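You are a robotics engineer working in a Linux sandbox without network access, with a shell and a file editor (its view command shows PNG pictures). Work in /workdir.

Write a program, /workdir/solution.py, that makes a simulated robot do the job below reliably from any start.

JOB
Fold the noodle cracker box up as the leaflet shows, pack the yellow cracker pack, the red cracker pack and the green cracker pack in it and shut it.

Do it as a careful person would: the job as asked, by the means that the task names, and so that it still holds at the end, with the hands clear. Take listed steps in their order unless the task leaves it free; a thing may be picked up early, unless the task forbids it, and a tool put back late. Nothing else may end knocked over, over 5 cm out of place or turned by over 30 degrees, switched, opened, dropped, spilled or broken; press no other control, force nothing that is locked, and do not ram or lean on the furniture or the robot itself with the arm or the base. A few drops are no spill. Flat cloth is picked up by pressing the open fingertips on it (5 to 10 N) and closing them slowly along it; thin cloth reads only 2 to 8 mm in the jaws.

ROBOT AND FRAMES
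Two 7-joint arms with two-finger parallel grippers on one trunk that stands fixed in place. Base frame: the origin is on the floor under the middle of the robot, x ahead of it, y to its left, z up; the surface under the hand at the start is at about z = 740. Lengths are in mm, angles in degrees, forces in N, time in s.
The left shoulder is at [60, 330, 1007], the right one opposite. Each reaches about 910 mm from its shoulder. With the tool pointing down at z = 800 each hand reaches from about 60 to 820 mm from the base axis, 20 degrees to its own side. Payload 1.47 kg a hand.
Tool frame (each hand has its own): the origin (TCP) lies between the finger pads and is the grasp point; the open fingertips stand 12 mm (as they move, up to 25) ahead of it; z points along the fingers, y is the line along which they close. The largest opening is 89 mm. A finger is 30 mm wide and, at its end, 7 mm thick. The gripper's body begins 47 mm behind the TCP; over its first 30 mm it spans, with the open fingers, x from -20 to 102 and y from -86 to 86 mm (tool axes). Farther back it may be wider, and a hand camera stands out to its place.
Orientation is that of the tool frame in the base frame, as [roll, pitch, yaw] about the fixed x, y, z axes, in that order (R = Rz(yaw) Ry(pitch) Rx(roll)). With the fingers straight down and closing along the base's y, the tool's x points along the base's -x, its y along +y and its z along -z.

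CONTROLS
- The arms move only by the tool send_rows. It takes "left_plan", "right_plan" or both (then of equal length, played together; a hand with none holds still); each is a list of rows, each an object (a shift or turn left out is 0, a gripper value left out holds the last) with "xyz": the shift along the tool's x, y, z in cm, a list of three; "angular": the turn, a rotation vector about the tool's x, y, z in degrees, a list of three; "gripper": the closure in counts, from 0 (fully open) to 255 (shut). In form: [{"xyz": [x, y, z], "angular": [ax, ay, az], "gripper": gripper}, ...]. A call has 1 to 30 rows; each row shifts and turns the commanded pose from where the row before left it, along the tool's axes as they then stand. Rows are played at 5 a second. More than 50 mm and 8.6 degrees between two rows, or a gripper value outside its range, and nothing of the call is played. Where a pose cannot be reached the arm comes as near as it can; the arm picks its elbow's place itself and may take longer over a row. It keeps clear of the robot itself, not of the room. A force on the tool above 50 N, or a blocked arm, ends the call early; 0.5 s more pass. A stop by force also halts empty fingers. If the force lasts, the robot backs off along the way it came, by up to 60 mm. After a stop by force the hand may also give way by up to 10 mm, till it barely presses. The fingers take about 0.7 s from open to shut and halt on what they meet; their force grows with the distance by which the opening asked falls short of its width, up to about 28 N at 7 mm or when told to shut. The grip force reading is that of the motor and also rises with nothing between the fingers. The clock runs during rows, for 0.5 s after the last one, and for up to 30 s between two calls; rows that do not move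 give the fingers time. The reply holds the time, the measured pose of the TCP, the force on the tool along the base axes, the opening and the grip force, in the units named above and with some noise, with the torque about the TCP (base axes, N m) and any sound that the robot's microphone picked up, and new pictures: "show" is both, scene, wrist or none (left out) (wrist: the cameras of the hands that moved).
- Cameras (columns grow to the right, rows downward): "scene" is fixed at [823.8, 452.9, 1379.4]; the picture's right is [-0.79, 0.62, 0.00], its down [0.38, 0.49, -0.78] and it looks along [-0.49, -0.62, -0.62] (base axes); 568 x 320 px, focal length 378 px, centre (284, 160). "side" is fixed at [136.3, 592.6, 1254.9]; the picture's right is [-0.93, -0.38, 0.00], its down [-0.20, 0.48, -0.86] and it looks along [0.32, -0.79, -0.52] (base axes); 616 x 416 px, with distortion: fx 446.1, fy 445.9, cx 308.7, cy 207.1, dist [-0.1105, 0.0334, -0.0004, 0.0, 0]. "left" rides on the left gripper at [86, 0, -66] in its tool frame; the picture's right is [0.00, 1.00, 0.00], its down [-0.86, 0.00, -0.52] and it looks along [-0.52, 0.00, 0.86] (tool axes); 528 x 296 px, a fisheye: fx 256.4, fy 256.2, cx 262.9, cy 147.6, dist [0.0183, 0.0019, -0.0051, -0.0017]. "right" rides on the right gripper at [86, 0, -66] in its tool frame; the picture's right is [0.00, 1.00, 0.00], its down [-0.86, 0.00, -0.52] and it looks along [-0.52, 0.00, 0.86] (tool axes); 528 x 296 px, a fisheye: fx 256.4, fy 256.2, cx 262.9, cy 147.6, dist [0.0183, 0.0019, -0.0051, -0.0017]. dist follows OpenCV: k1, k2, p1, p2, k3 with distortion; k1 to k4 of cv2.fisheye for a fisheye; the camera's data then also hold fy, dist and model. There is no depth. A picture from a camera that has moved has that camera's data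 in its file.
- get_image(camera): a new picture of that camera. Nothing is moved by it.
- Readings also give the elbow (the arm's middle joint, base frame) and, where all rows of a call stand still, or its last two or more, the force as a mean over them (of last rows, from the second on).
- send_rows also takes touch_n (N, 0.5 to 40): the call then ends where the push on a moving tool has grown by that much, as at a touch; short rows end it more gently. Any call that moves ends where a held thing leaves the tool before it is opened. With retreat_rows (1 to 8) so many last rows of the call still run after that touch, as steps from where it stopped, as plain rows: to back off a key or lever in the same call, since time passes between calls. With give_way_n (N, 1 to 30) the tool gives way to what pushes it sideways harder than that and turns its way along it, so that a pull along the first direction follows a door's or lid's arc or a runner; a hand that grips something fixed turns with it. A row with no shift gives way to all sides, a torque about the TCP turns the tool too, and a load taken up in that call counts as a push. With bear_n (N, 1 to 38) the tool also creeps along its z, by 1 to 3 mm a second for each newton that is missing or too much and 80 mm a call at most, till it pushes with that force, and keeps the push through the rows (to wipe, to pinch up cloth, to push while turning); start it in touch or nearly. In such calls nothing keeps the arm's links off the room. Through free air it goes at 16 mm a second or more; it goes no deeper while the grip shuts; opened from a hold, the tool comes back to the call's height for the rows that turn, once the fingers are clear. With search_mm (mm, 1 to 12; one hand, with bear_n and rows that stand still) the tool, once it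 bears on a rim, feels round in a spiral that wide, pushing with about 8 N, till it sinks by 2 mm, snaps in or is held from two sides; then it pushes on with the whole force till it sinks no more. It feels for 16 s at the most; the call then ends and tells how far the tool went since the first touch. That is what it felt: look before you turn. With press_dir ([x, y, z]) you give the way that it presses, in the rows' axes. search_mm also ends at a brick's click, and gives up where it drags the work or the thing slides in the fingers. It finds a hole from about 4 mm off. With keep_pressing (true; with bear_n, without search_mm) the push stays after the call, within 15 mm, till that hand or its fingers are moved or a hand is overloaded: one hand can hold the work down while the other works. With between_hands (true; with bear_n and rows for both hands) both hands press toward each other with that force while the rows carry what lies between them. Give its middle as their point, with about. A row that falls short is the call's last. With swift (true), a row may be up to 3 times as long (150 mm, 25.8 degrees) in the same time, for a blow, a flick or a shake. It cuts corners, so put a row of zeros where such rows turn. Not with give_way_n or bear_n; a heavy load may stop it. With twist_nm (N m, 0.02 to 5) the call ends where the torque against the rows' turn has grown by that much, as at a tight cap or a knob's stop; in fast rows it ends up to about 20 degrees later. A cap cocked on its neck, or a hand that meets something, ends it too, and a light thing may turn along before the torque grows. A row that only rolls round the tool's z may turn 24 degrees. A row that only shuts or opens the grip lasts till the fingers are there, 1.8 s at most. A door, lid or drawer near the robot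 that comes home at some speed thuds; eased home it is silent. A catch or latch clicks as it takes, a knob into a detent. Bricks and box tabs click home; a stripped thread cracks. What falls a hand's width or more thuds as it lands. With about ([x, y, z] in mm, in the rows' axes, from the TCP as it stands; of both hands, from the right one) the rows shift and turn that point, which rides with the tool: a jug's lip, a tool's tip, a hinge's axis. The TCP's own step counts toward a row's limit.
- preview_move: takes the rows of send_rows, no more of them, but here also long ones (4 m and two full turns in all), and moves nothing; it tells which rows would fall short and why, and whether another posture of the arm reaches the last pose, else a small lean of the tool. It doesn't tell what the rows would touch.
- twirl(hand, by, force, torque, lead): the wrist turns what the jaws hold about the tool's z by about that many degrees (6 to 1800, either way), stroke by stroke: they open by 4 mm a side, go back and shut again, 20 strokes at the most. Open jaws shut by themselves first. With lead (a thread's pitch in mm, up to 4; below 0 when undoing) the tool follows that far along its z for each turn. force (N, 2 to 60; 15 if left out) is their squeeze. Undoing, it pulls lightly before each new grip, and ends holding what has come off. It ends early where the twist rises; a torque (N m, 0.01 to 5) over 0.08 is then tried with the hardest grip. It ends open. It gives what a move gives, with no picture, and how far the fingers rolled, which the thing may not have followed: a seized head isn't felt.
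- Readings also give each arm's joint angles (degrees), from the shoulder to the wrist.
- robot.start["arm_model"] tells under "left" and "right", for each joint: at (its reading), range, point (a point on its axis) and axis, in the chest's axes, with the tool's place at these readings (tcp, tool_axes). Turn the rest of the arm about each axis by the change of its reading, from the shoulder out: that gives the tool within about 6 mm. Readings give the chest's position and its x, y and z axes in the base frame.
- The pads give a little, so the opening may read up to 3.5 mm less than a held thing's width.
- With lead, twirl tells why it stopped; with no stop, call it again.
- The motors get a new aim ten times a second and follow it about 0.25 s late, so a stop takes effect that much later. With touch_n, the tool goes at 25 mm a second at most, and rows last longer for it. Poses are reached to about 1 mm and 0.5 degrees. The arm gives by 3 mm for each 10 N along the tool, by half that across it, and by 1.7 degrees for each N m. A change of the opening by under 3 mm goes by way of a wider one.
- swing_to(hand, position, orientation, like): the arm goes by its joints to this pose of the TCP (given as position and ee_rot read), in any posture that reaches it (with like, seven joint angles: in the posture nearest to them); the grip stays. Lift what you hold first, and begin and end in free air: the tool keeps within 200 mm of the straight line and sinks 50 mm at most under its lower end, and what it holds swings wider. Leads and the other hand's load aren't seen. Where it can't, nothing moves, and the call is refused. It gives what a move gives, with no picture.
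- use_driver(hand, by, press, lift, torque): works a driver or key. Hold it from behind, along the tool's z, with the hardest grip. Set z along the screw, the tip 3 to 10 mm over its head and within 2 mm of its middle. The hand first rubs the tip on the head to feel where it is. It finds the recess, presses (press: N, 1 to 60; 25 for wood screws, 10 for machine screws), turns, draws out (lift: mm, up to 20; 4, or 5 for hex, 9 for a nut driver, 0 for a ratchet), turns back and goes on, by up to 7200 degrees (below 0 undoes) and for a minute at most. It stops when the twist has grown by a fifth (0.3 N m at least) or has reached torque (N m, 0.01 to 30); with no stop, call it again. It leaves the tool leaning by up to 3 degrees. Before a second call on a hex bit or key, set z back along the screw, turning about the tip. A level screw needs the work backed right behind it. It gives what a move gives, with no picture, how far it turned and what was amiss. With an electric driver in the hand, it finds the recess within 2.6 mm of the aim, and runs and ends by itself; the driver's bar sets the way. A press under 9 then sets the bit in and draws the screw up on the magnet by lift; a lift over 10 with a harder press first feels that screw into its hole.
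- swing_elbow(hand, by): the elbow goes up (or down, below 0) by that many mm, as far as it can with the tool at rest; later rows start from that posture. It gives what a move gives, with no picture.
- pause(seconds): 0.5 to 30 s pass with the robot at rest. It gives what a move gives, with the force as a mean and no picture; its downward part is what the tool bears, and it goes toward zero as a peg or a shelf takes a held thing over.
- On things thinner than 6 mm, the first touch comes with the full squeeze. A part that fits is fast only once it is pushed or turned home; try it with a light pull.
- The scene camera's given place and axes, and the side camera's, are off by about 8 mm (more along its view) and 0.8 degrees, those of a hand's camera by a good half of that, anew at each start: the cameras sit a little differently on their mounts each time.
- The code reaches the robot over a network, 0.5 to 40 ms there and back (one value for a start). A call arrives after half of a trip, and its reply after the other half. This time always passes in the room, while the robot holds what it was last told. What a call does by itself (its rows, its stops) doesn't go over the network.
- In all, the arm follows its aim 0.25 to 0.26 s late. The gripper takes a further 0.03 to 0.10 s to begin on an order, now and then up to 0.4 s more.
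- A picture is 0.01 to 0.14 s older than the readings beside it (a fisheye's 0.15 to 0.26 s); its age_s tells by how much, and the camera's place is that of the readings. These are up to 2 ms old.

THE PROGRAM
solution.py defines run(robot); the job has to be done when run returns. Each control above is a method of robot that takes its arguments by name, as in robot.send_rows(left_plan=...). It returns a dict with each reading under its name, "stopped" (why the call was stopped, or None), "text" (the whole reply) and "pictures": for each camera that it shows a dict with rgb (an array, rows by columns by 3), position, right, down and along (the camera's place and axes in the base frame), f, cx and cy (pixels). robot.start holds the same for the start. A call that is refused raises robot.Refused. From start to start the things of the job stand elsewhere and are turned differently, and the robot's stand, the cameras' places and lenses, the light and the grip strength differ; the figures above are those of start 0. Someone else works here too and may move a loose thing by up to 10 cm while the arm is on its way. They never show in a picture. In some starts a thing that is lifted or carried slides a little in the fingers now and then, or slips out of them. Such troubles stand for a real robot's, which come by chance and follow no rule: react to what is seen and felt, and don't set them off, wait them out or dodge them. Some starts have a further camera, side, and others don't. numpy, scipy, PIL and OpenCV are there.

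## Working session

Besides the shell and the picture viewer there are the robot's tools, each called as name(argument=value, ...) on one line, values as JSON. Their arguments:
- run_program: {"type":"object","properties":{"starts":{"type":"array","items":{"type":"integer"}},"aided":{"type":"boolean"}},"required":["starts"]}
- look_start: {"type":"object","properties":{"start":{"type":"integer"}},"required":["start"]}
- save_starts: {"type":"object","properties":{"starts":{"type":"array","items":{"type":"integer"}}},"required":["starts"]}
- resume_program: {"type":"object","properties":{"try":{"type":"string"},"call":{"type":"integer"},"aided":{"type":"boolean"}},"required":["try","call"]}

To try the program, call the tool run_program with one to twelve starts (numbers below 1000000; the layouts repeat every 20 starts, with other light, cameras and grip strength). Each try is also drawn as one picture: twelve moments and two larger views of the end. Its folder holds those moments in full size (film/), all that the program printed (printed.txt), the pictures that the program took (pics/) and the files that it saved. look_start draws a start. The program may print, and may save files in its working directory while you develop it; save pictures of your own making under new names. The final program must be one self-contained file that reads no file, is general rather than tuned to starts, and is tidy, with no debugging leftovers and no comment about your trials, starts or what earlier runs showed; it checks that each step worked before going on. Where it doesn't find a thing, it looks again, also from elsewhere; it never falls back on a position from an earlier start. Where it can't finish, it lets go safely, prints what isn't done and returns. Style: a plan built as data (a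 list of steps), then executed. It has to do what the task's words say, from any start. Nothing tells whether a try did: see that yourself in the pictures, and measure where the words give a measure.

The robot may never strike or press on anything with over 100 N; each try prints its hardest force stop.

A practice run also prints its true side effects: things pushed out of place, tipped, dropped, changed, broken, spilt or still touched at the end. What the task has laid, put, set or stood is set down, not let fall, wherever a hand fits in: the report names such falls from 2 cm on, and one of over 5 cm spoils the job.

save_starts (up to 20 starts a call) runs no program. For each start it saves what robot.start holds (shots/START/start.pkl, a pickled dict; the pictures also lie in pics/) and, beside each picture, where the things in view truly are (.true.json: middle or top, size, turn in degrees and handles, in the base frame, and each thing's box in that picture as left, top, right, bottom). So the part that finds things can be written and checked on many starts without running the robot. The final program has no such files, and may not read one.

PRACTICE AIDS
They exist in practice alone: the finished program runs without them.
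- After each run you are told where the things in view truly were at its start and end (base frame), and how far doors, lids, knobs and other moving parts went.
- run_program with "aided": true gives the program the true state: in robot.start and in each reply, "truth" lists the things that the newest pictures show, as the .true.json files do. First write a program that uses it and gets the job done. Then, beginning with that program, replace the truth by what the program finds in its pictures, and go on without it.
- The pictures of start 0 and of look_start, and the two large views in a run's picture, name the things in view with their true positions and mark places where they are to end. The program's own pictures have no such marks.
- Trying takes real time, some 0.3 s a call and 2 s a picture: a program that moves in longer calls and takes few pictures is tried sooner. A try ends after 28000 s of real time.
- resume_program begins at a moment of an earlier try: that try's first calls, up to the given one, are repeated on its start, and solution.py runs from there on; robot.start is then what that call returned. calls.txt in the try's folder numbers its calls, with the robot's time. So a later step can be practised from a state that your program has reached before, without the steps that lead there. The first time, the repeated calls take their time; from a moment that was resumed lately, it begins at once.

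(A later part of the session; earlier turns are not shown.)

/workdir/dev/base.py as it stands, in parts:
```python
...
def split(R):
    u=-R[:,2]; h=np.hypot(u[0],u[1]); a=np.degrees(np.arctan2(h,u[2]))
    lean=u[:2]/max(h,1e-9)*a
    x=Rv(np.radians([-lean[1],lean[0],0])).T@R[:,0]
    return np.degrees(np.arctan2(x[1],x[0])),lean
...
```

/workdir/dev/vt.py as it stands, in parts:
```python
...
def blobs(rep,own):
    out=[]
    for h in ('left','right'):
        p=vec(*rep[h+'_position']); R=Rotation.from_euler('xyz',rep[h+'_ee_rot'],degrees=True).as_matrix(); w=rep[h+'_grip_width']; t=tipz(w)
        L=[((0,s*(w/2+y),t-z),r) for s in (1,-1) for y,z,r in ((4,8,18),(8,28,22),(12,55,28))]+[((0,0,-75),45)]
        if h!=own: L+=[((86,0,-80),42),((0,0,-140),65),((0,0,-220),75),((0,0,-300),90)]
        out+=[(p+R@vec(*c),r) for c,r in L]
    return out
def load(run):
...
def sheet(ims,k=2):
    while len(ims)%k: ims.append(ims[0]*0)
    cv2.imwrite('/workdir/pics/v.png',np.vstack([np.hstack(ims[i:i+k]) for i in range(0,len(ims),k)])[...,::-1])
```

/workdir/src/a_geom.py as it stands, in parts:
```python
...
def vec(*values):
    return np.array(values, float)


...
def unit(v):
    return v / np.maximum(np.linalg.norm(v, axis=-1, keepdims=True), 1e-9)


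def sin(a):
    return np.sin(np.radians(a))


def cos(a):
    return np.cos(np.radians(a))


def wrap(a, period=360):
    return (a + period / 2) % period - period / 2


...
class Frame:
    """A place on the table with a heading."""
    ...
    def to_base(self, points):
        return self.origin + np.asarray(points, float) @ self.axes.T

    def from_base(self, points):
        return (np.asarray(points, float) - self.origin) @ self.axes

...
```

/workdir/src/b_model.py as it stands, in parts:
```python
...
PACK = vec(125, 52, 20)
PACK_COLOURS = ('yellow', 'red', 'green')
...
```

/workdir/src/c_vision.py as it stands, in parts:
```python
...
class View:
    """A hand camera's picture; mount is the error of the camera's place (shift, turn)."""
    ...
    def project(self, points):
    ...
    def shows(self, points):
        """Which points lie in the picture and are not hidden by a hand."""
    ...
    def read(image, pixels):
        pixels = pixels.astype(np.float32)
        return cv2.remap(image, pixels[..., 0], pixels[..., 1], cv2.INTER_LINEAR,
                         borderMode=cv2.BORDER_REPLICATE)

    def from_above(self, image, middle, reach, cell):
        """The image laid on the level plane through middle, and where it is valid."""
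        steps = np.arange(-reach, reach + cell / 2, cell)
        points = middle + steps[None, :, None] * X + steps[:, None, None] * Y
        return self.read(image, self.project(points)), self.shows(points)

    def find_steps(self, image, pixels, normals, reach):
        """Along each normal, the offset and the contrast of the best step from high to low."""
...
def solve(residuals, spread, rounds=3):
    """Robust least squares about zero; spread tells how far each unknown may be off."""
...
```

View /workdir/pics/v.png

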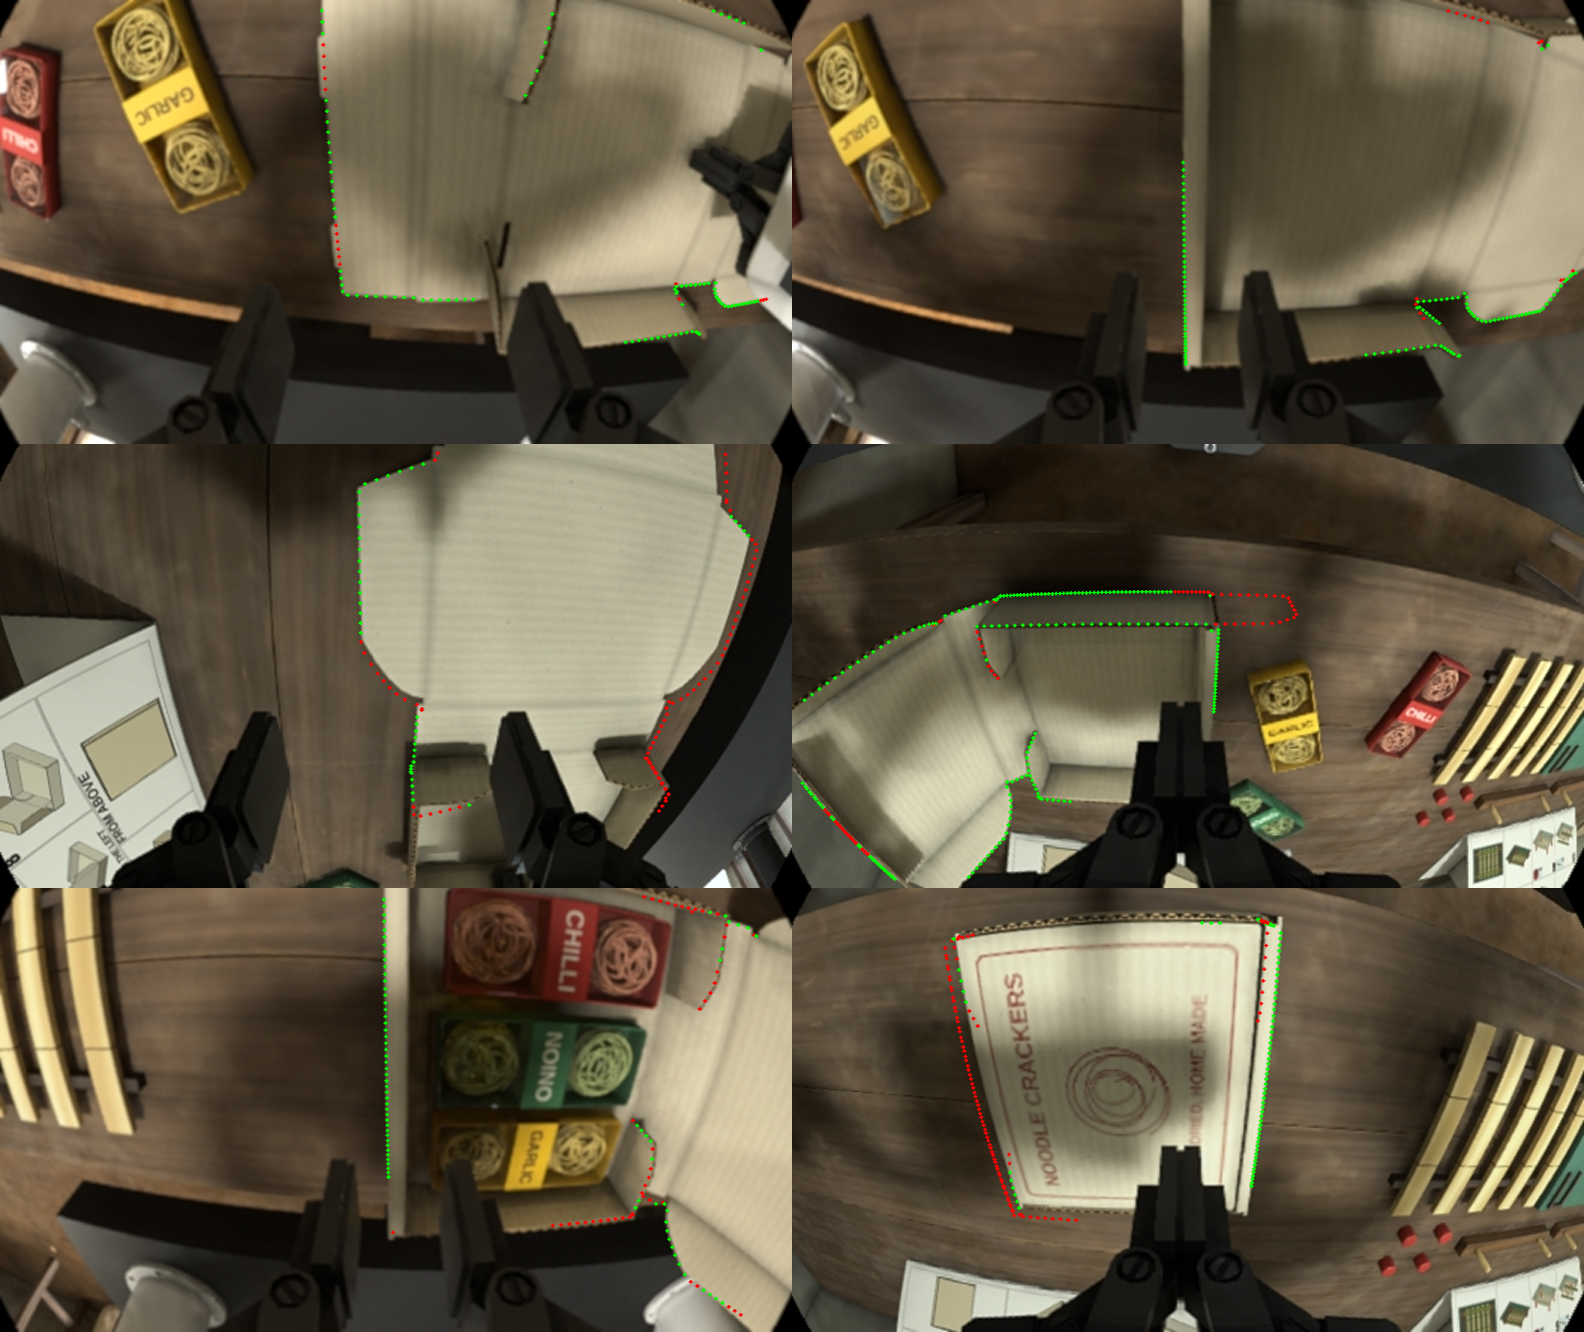

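```bash
cd /workdir; cat >> src/c_vision.py <<'E'

def tint(view, colour):
    """How strongly each pixel has a pack's colour, from 0 to about 255."""
    red, green, blue = cv2.split(cv2.GaussianBlur(view.rgb, (0, 0), 0.7))
    excess, neutral = {
        'yellow': (np.minimum(green - blue, 4 * green - 2 * red - blue), 0.12),
        'red': (red - 1.5 * np.maximum(green, blue) + 0.5 * blue, 0.14),
        'green': (green - np.maximum(red, 0.8 * blue), 0.02),
    }[colour]
    return np.clip((excess / (red + green + blue + 30) - neutral) * 1000, 0, 255)


def search_pack(view, colour, middle, reach):
    """The likeliest place of a pack within reach of middle, or None."""
    cell, half = 3, 78
    image, valid = view.from_above(tint(view, colour), middle + Z * PACK[2] * 0.6, reach + half, cell)
    image = np.minimum(image, 120) / 120 * valid.astype(np.float32)
    steps = np.arange(-half, half + 1, cell)
    best = 0.3, None
    for heading in range(0, 180, 6):
        along = abs(steps[None] * cos(heading) + steps[:, None] * sin(heading)) - PACK[0] / 2
        across = abs(steps[:, None] * cos(heading) - steps[None] * sin(heading)) - PACK[1] / 2
        outside = np.maximum(along, across)
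        body, ring = outside < 0, (outside > 4) & (outside < 13)
        shape = np.float32(body / body.sum() - ring / ring.sum())
        _, top, _, (column, row) = cv2.minMaxLoc(cv2.matchTemplate(image, shape, cv2.TM_CCORR))
        if top > best[0]:
            best = top, Frame(*(middle + (column * cell - reach, row * cell - reach, 0)), heading)
    return best[1]


def fit_pack(view, colour, frame):
    """Fit a pack that lies flat to its outline; gives its place and the share that fits."""
    image, share = tint(view, colour), 0
    for reach in (7, 4, 2.5, 2.5):
        eye, points, outs = frame.from_base(view.eye), [], []
        for out, half, along, length in ((X, PACK[0] / 2, Y, PACK[1]), (Y, PACK[1] / 2, X, PACK[0])):
            for sign in (1, -1):
                height = 0 if sign * eye @ out > half else PACK[2]
                for s in np.linspace(-0.42, 0.42, 16):
                    points.append(sign * half * out + s * length * along + height * Z)
                    outs.append(sign * out)
        seen = view.shows(frame.to_base(points))
        if seen.sum() < 30:
            return frame, 0
        points, outs = np.array(points)[seen], np.array(outs)[seen]
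        pixels = view.project(frame.to_base(points))
        normals = unit(view.project(frame.to_base(points + np.cross(outs, Z))) - pixels)[:, ::-1] * (1, -1)
        normals *= np.sign(np.sum(normals * (view.project(frame.to_base(points + outs)) - pixels),
                                  axis=1))[:, None]
        offsets, contrast = view.find_steps(image + 120, pixels, normals, reach)
        targets = pixels + normals * np.where(contrast > 0.1, offsets, 50)[:, None]

        def residuals(values):
            moved = frame.moved(*values[:2], 0, values[2]).to_base(points + outs * values[3])
            return np.sum((view.project(moved) - targets) * normals, axis=1), 0.7 * reach

        values, _ = solve(residuals, vec(20, 20, 10, 1))
        share = np.mean(abs(residuals(values)[0]) < 1.8)
        frame = frame.moved(*values[:2], 0, values[2])
    return frame, share

E
cat > dev/t4.py <<'E'
exec(open('/workdir/dev/vt.py').read())
import json
ims=[]
for n in range(20):
    s=pickle.load(open(f'/workdir/shots/{n}/start.pkl','rb')); v=View('left',s['pictures']['left'],blobs(s,'left'),np.zeros(6))
    T={}
    for f in glob.glob(f'/workdir/shots/{n}/pics/*.true.json'):
        for t in json.load(open(f))['things']:
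            if 'pack' in t['name']: T[t['name'].split()[0]]=t
    line=f'{n:2d}'; t0=time.time()
    for c in PACK_COLOURS:
        f=search_pack(v,c,vec(450,100,740),330); vis=v.shows(vec(*T[c]['centre'])[None])[0]
        if f is None: line+=f' | {c} none vis={vis}'; continue
        g,sh=fit_pack(v,c,f); line+=f" | {c} {np.round((f.origin-T[c]['centre'])[:2])} {np.round((g.origin-T[c]['centre'])[:2])} {wrap(g.heading-T[c]['yaw'],180):.0f} {sh:.2f}"+('' if vis else ' hid')
    print(line,round(time.time()-t0,1))
    if n in (0,3,7,9,13,17): ims+= [v.picture['rgb'],np.uint8(np.dstack([np.maximum(tint(v,'red'),tint(v,'yellow')),np.maximum(tint(v,'green'),tint(v,'yellow')),0*v.green]))]
sheet([cv2.resize(i,None,fx=.75,fy=.75,interpolation=cv2.INTER_AREA) for i in ims],4)
E
python3 dev/t4.py
```

```text
 0 | yellow [-8. -1.] [-8.  0.] -1 0.97 | red [-9.  0.] [-9. -2.] 0 0.98 | green none vis=True 0.4
 1 | yellow [ 4. -1.] [0. 1.] -1 0.95 | red none vis=False | green [-2.  0.] [-0.  1.] 1 1.00 0.4
 2 | yellow none vis=False | red none vis=False | green [ 3. -7.] [ 5. -5.] -0 1.00 0.3
 3 | yellow none vis=False | red none vis=False | green none vis=True 0.3
 4 | yellow none vis=False | red none vis=False | green none vis=True 0.3
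 5 | yellow none vis=False | red none vis=True | green [ 3. -1.] [ 3. -1.] 0 1.00 0.3
 6 | yellow none vis=False | red [11. -2.] [ 2. -2.] 0 1.00 | green none vis=True 0.3
 7 | yellow [4. 0.] [-2.  2.] 2 1.00 | red none vis=True | green none vis=True 0.3
 8 | yellow none vis=False | red none vis=False | green none vis=True 0.3
 9 | yellow none vis=False | red none vis=False | green [-6. -2.] [-7. -4.] 0 1.00 0.3
10 | yellow none vis=False | red none vis=False | green none vis=True 0.3
11 | yellow [19. -2.] [30. -0.] 3 0.43 | red none vis=False | green [-1.  0.] [-4. -1.] 0 1.00 0.3
12 | yellow [1. 0.] [-1. -0.] -1 0.98 | red [3. 0.] [2. 1.] -0 1.00 | green none vis=True 0.3
13 | yellow [-3.  1.] [-3.  3.] -2 0.78 | red [-6.  0.] [-6.  1.] -1 1.00 | green none vis=False 0.3
14 | yellow none vis=False | red none vis=True | green none vis=True 0.3
15 | yellow [7. 0.] [16.  7.] 1 0.44 | red [9. 0.] [-2. -3.] -0 1.00 | green [-3. -2.] [-2. -3.] -0 1.00 0.3
16 | yellow [-8.  0.] [-9. -0.] 1 0.88 | red [22.  8.] [20.  8.] -1 0.49 | green none vis=True 0.3
17 | yellow [29.  1.] [37.  0.] 0 0.33 | red none vis=False | green none vis=True 0.3
18 | yellow [4. 1.] [-4. -3.] 0 0.91 | red [1. 3.] [-2.  3.] 0 1.00 | green none vis=True 0.3
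19 | yellow none vis=False | red none vis=False | green [ 0. -3.] [-3. -4.] -0 1.00 0.3
```

View /workdir/pics/v.png

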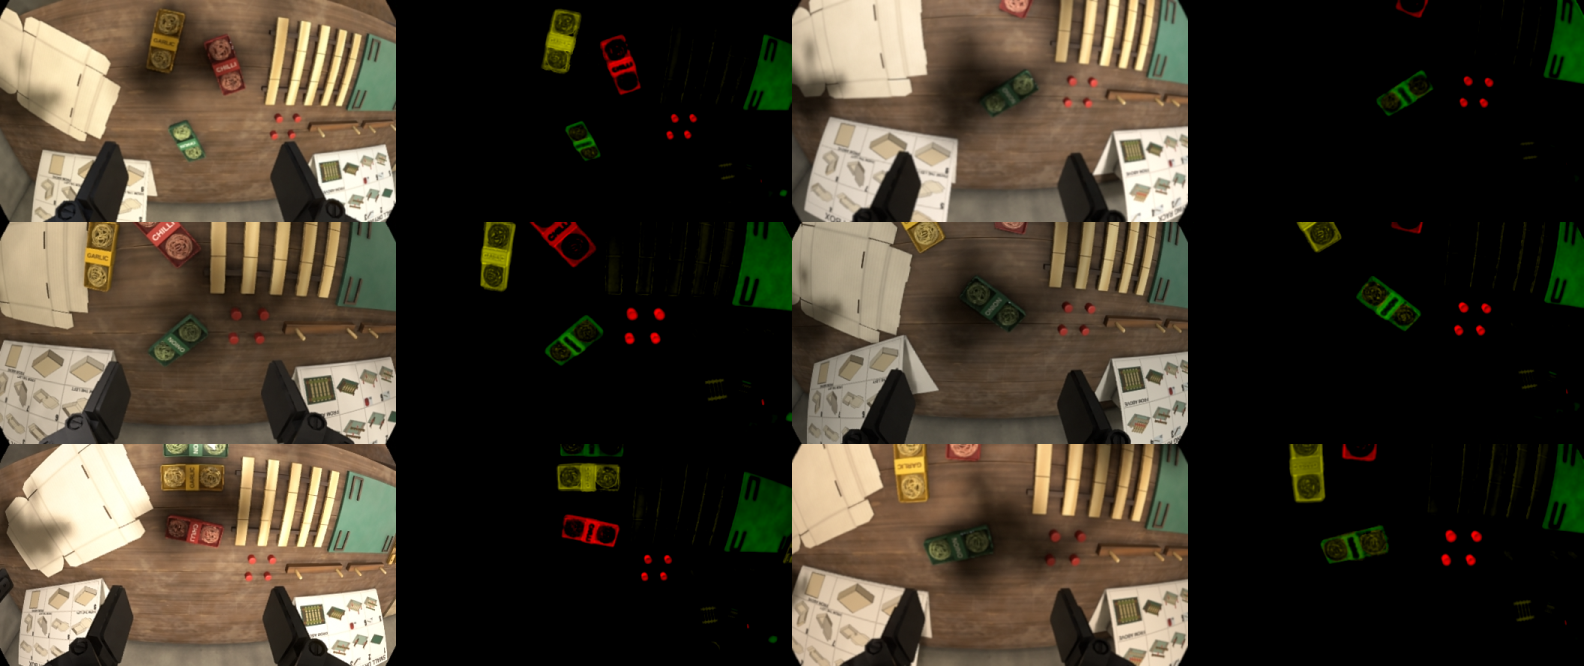

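```bash
cd /workdir; python3 - <<'E'
s=open('src/c_vision.py').read()
a=s.index('def search_pack'); b=s.index('def fit_pack')
s=s[:a]+s[b:]+'''
def find_pack(view, colour, middle, reach):
    """The place of a pack that lies within reach of middle, or None."""
    cell, half = 3, 78
    image, valid = view.from_above(tint(view, colour), middle + Z * PACK[2] * 0.6, reach + half, cell)
    image = np.minimum(cv2.dilate(image, np.ones((2, 2))), 60) / 60 * valid.astype(np.float32)
    steps, headings, scores = np.arange(-half, half + 1, cell), range(0, 180, 6), []
    for heading in headings:
        along = abs(steps[None] * cos(heading) + steps[:, None] * sin(heading))
        across = abs(steps[:, None] * cos(heading) - steps[None] * sin(heading))
        outside = np.maximum(along - PACK[0] / 2, across - PACK[1] / 2)
        tray = (outside < 0) & (np.hypot(along - 36, across) > 20)
        ring = (outside > 5) & (outside < 14)
        shape = np.float32(tray / tray.sum() - ring / ring.sum())
        scores.append(cv2.matchTemplate(image, shape, cv2.TM_CCORR))
    score, best = np.max(scores, axis=0), np.argmax(scores, axis=0)
    for _ in range(4):
        _, top, _, (column, row) = cv2.minMaxLoc(score)
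        if top < 0.25:
            break
        place = middle + (column * cell - reach, row * cell - reach, 0)
        frame, share = fit_pack(view, colour, Frame(*place, headings[best[row, column]]))
        if share > 0.75:
            return frame
        cv2.circle(score, (column, row), 15, 0, -1)
    return None

'''
open('src/c_vision.py','w').write(s)
s=open('dev/t4.py').read()
s=s.replace("f=search_pack(","f=find_pack(").replace("{np.round((f.origin-T[c]['centre'])[:2])} ","").replace("none vis={vis}","{\"MISS\" if vis else \"-\"}")
open('dev/t4.py','w').write(s)
E
python3 dev/t4.py; cat > dev/t5.py <<'E'
exec(open('/workdir/dev/vt.py').read())
for run,idx in (('043_start0',(0,1)),('043_start13',(0,1)),('043_start15',(0,1)),('041',range(8))):
    L=load(run)
    for i in idx:
        v=L[i][0]; T={t['name'].split()[0]:t for t in v.picture['truth'] or [] if 'pack' in t['name']}; line=f'{run} {i} {v.hand}'
        for c in PACK_COLOURS:
            g=find_pack(v,c,vec(450,50,740),330)
            line+=f' | {c} '+('none' if g is None else f"{np.round((g.origin-T[c]['centre'])[:2],1)} {wrap(g.heading-T[c]['yaw'],180):.0f} {fit_pack(v,c,g)[1]:.2f}" if c in T else 'FALSE?')+('' if c in T else ' hid')
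        print(line)
E
python3 dev/t5.py; grep -n "pull\|lid\|up " runs/040*/log.txt | sed -E 's/ (RS|LS|RFE|LFE|FW|WT|IW|RBE|LBE)[=?][0-9]+//g' | cut -c1-200 | tail -5
```

```text
 0 | yellow [-8.  0.] -1 0.95 | red [-9. -2.] 0 0.98 | green [-6. -1.] -0 0.84 0.4
 1 | yellow [0. 1.] -1 0.95 | red - | green [-0.  1.] 1 1.00 0.4
 2 | yellow - | red - | green [ 5. -5.] -0 1.00 0.4
 3 | yellow - | red - | green [3. 1.] -0 0.92 0.4
 4 | yellow - | red - | green [-2. -5.] -1 1.00 0.4
 5 | yellow - | red [1. 0.] 0 1.00 | green [ 3. -1.] 0 1.00 0.3
 6 | yellow - | red [ 2. -2.] 0 1.00 | green [ 3. -1.] 1 1.00 0.4
 7 | yellow [-2.  2.] 2 1.00 | red [-3. -2.] -0 1.00 | green [-8. -1.] 1 0.94 0.4
 8 | yellow - | red - | green [-4. -4.] -1 1.00 0.4
 9 | yellow - | red - | green [-7. -4.] 0 1.00 0.4
10 | yellow [251.  92.] -51 0.86 hid | red - | green [-2. -5.] -0 0.89 0.4
11 | yellow MISS | red - | green [-4. -1.] 0 1.00 0.4
12 | yellow [-1. -0.] -1 0.98 | red [2. 1.] -0 1.00 | green [1. 1.] -1 0.97 0.4
13 | yellow [-3.  3.] -2 0.78 | red [-6.  1.] -1 1.00 | green - 0.3
14 | yellow - | red [-9. -1.] 0 1.00 | green [-7. -1.] 1 0.78 0.4
15 | yellow [-3. -3.] 1 0.93 | red [-2. -3.] -0 1.00 | green [-2. -3.] -0 1.00 0.4
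16 | yellow [-9. -1.] 1 0.90 | red [-11.   1.] -0 0.97 | green MISS 0.4
17 | yellow [4. 1.] 1 0.85 | red - | green MISS 0.4
18 | yellow [-4. -2.] 0 0.91 | red [-2.  3.] 0 1.00 | green [ 1. -3.] -1 0.88 0.3
19 | yellow - | red - | green [-3. -4.] -0 1.00 0.4
043_start0 0 left | yellow [-9.5 -0.4] -0 0.94 | red [-9.5 -1.1] -0 1.00 | green none
043_start0 1 right | yellow [-1.4 -4.7] 1 0.97 | red [-1.  -5.9] 0 0.98 | green none
043_start13 0 left | yellow [-5.3  4.7] -1 0.95 | red [-7.9  3.5] -0 1.00 | green [-3.5  4.1] -0 1.00
043_start13 1 right | yellow [-2.4  9.5] -0 1.00 | red [1.4 9.2] -1 1.00 | green [-3.6 11.2] 0 0.92
043_start15 0 left | yellow [-5.  -4.3] -0 0.97 | red [-3.5 -3.8] 0 1.00 | green [-3.8 -2.2] -1 0.89
043_start15 1 right | yellow [-10.2 -10.2] 0 0.81 | red [-11.4 -12. ] 1 0.91 | green [-14.3 -10.5] -0 0.98
041 0 left | yellow [ 0.  -1.2] -0 0.91 | red none | green none
041 1 left | yellow none | red [ 2.  -0.3] -1 0.89 | green none
041 2 left | yellow none | red [ 3.9 -1. ] 0 0.86 | green none
041 3 left | yellow none | red [ 3.5 -1. ] 0 0.89 | green none
041 4 left | yellow none | red [ 3.6 -1.4] 0 0.89 | green none
041 5 left | yellow none | red none | green none
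041 6 left | yellow [-1.8  1.3] -0 1.00 | red [2.  1.6] -0 0.96 | green [-0.2  0.9] 0 1.00
041 7 left | yellow [-9.2 -3.2] 4 0.81 | red [-0.5 -2. ] 1 0.95 | green none
48: 84  480s pull     R[-97.5 -66.5 143.6] F[-1.3 -1.8  0.2] w3 box[0.1 1.  3. ]0/0 BW=87 LID=5 RW=89 LW?53 FL=99
49: 85  480s up       L[55.6 84.3 17.2] F[ 1.4  1.8 -0.1] w10 R[-97.5 -66.5 143.6] F[-1.3 -1.8  0.2] w3 box[0.1 1.  3. ]0/0 BW=87 LID=5 RW=89 LW?53 FL=99
50: 86  484s lid      R[ -96.5 -100.9  123.8] F[1.4 1.5 3.3] w3 box[ 0.9 -1.1  2. ]0/0 BW=40 LID=55 RW=90 LW?53 FL=99
51: 87  484s lid      L[55.  82.5 17.6] F[-0.8 -2.5  0. ] w10 R[ -96.5 -100.9  123.8] F[1.4 1.5 3.3] w3 box[ 0.9 -1.1  2. ]0/0 BW=40 LID=55 RW=90 LW?53 FL=99
```

```bash
cd /workdir; python3 - <<'E'
s=open('src/c_vision.py').read()
a=s.index('def tint'); b=s.index('def fit_pack')
s=s[:a]+'''def tint(view, colour):
    """How strongly each pixel has a pack's colour: above 0 on the pack, below 0 on wood and board."""
    red, green, blue = cv2.split(cv2.GaussianBlur(view.rgb, (0, 0), 0.7))
    excess, neutral = {
        'yellow': (np.minimum(green, np.minimum(3 * green - 1.5 * red, 4 * red - 3.3 * green)) - blue, 0.12),
        'red': (red - 1.5 * np.maximum(green, blue) + 0.5 * blue, 0.14),
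        'green': (green - np.maximum(red, 0.8 * blue), 0.01),
    }[colour]
    return np.clip((excess / (red + green + blue + 20) - neutral) * 1000, -70, 200)


'''+s[b:]
s=s.replace("image = np.minimum(cv2.dilate(image, np.ones((2, 2))), 60) / 60","image = np.clip(cv2.dilate(image, np.ones((2, 2))), 0, 50) / 50").replace("image + 120, pixels","image + 170, pixels").replace("contrast > 0.1, offsets, 50","contrast > 0.08, offsets, 50")
open('src/c_vision.py','w').write(s)
E
python3 dev/t4.py | grep -n "MISS\|hid\|0\.[78]"; python3 dev/t5.py | grep none; cat > dev/t6.py <<'E'
exec(open('/workdir/dev/vt.py').read())
ims=[]
for v in (load('043_start0')[0][0],load('043_start0')[1][0],load('041')[1][0],load('041')[5][0]):
    ims+=[v.picture['rgb'],np.uint8(np.clip(np.dstack([np.maximum(tint(v,'red'),tint(v,'yellow')),np.maximum(tint(v,'green'),tint(v,'yellow')),0*v.green])*2,0,255))]
sheet([cv2.resize(i,None,fx=.75,fy=.75,interpolation=cv2.INTER_AREA) for i in ims],4)
E
python3 dev/t6.py
```

```text
12:11 | yellow MISS | red - | green [-4. -1.] 0 1.00 0.4
043_start0 0 left | yellow [-9.2 -1.5] -1 0.97 | red [-9.7 -0.9] -0 0.98 | green none
041 0 left | yellow [-0.4 -0.5] -0 0.96 | red none | green none
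041 1 left | yellow none | red [ 2.  -0.2] -1 0.89 | green none
041 2 left | yellow none | red [ 4.2 -1.2] 0 0.97 | green none
041 3 left | yellow none | red [ 3.6 -1.1] 0 0.92 | green none
041 4 left | yellow none | red [ 3.9 -1.5] 0 0.86 | green none
041 5 left | yellow none | red none | green none
041 7 left | yellow none | red [-0.5 -2.2] 1 0.93 | green [-2.3 -1.4] -0 0.97
```

View /workdir/pics/v.png

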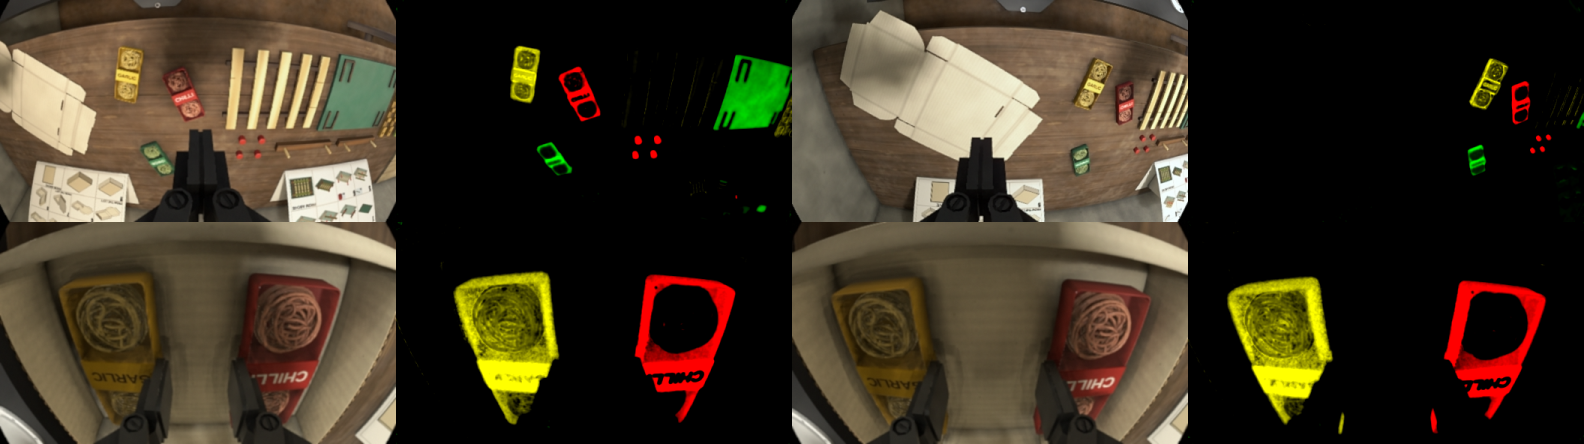

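```bash
cd /workdir; python3 - <<'E'
import pickle,glob,re
keys={}; stops={}
for d in sorted(glob.glob('runs/*')):
    try: H=pickle.load(open(d+'/log.pkl','rb'))['hist']
    except Exception: continue
    for r in H:
        for k,v in r.items():
            if k not in('text','truth'): keys.setdefault(k,v)
        if r.get('stopped'): stops.setdefault(re.sub(r'[\d.]+','#',r['stopped']),r['stopped'])
for k,v in keys.items(): print(repr(k),':',str(v)[:150])
for v in stops.values(): print('STOP',v[:260])
E
```

```text
'stopped' : None
'clock' : 5.0
'left_position' : [404.1, 177.1, 1064.2]
'left_ee_rot' : [-180.0, 0.2, 95.9]
'left_wrist_force' : [-0.9, -0.5, 0.4]
'left_torque' : [0.02, 0.01, 0.0]
'left_grip_width' : 0.0
'left_grip_force' : 18.6
'left_joint angles' : [147.6, -92.2, -38.3, 112.1, -67.4, 137.5, -175.4]
'left_elbow' : [326.3, 461.6, 1036.8]
'right_position' : [288.4, -147.6, 1064.6]
'right_ee_rot' : [-180.0, 0.2, 6.0]
'right_wrist_force' : [-0.4, -0.6, 0.4]
'right_torque' : [-0.01, -0.01, 0.0]
'right_grip_width' : 0.0
'right_grip_force' : 20.1
'right_joint angles' : [9.0, -39.8, 20.4, 132.7, 13.0, 85.6, 18.0]
'right_elbow' : [-93.2, -335.2, 1263.7]
"left joints allow a turn about the tool's z of" : [0.0, -360.0]
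"right joints allow a turn about the tool's z of" : [230.0, -290.0]
'chest position' : [0.0, -0.1, 1006.9]
'chest axes' : [[1.0, 0.0, 0.0], [0.0, 1.0, 0.0], [0.0, 0.0, 1.0]]
'taken' : 
'left hand out of reach, approached as far as the arm can' : row 5 (row 5: joint 7 at its end (1 is at the shoulder); short by 7.0 mm and 0.0 degrees)
'left_mean force' : [0.38, -0.01, -0.22]
'right_mean force' : [0.0, 0.12, 0.0]
'stopped in row 1 (right hand)' : the force on the tool changed by as much as was asked; the commanded pose now lies on the row's line, as far along as the tool got
'stopped in row 11 (right hand)' : the force on the tool changed by as much as was asked; the commanded pose now lies on the row's line, as far along as the tool got
'stopped in row 1 (left hand)' : the force on the tool changed by as much as was asked; the commanded pose now lies on the row's line, as far along as the tool got
'stopped in row 8 (right hand)' : the force on the tool changed by as much as was asked; the commanded pose now lies on the row's line, as far along as the tool got
'stopped in row 7 (right hand)' : the force on the tool changed by as much as was asked; the commanded pose now lies on the row's line, as far along as the tool got
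'stopped in row 5 (right hand)' : the force on the tool changed by as much as was asked; the commanded pose now lies on the row's line, as far along as the tool got
'stopped in row 4 (right hand)' : the force on the tool changed by as much as was asked; the commanded pose now lies on the row's line, as far along as the tool got
'stopped in row 3 (right hand)' : the force on the tool changed by as much as was asked; the commanded pose now lies on the row's line, as far along as the tool got
'left_still pressing with' : 20
'stops so far' : 1, the hardest at 50 N
'stopped in row 9 (right hand)' : the force on the tool changed by as much as was asked; the commanded pose now lies on the row's line, as far along as the tool got
'stopped in row 6 (right hand)' : the force on the tool changed by as much as was asked; the commanded pose now lies on the row's line, as far along as the tool got
'stopped in row 10 (left hand)' : the force on the tool passed its limit at 50 N (the readings are from after the stop); the commanded pose is now the measured one
'right_still pressing with' : 22
'stopped in row 2 (left hand)' : the force on the tool passed its limit at 50 N (the readings are from after the stop); the commanded pose is now the measured one
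'stopped in row 3 (left hand)' : the held thing left the tool; the commanded pose is now the measured one
'stopped in row 4 (left hand)' : the held thing left the tool; the commanded pose is now the measured one
'stopped in row 11 (left hand)' : the force on the tool passed its limit at 50 N (the readings are from after the stop); the commanded pose is now the measured one
'stopped in row 5 (left hand)' : the held thing left the tool; the commanded pose is now the measured one
'heard' : click, click
'right hand out of reach, approached as far as the arm can' : row 2 (row 2: the arm would meet the other arm; short by 32.0 mm and 4.0 degrees)
STOP stopped in row 1 (right hand): the force on the tool changed by as much as was asked; the commanded pose now lies on the row's line, as far along as the tool got
STOP stopped in row 1 (left hand): the force on the tool changed by as much as was asked; the commanded pose now lies on the row's line, as far along as the tool got
STOP stopped in row 1 (right hand): the force on the tool passed its limit at 50 N (the readings are from after the stop); the commanded pose is now the measured one
STOP stopped in row 3 (right hand): the held thing left the tool; the commanded pose is now the measured one
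STOP stopped in row 10 (left hand): the force on the tool passed its limit at 50 N (the readings are from after the stop); the commanded pose is now the measured one
STOP stopped in row 3 (left hand): the held thing left the tool; the commanded pose is now the measured one
```

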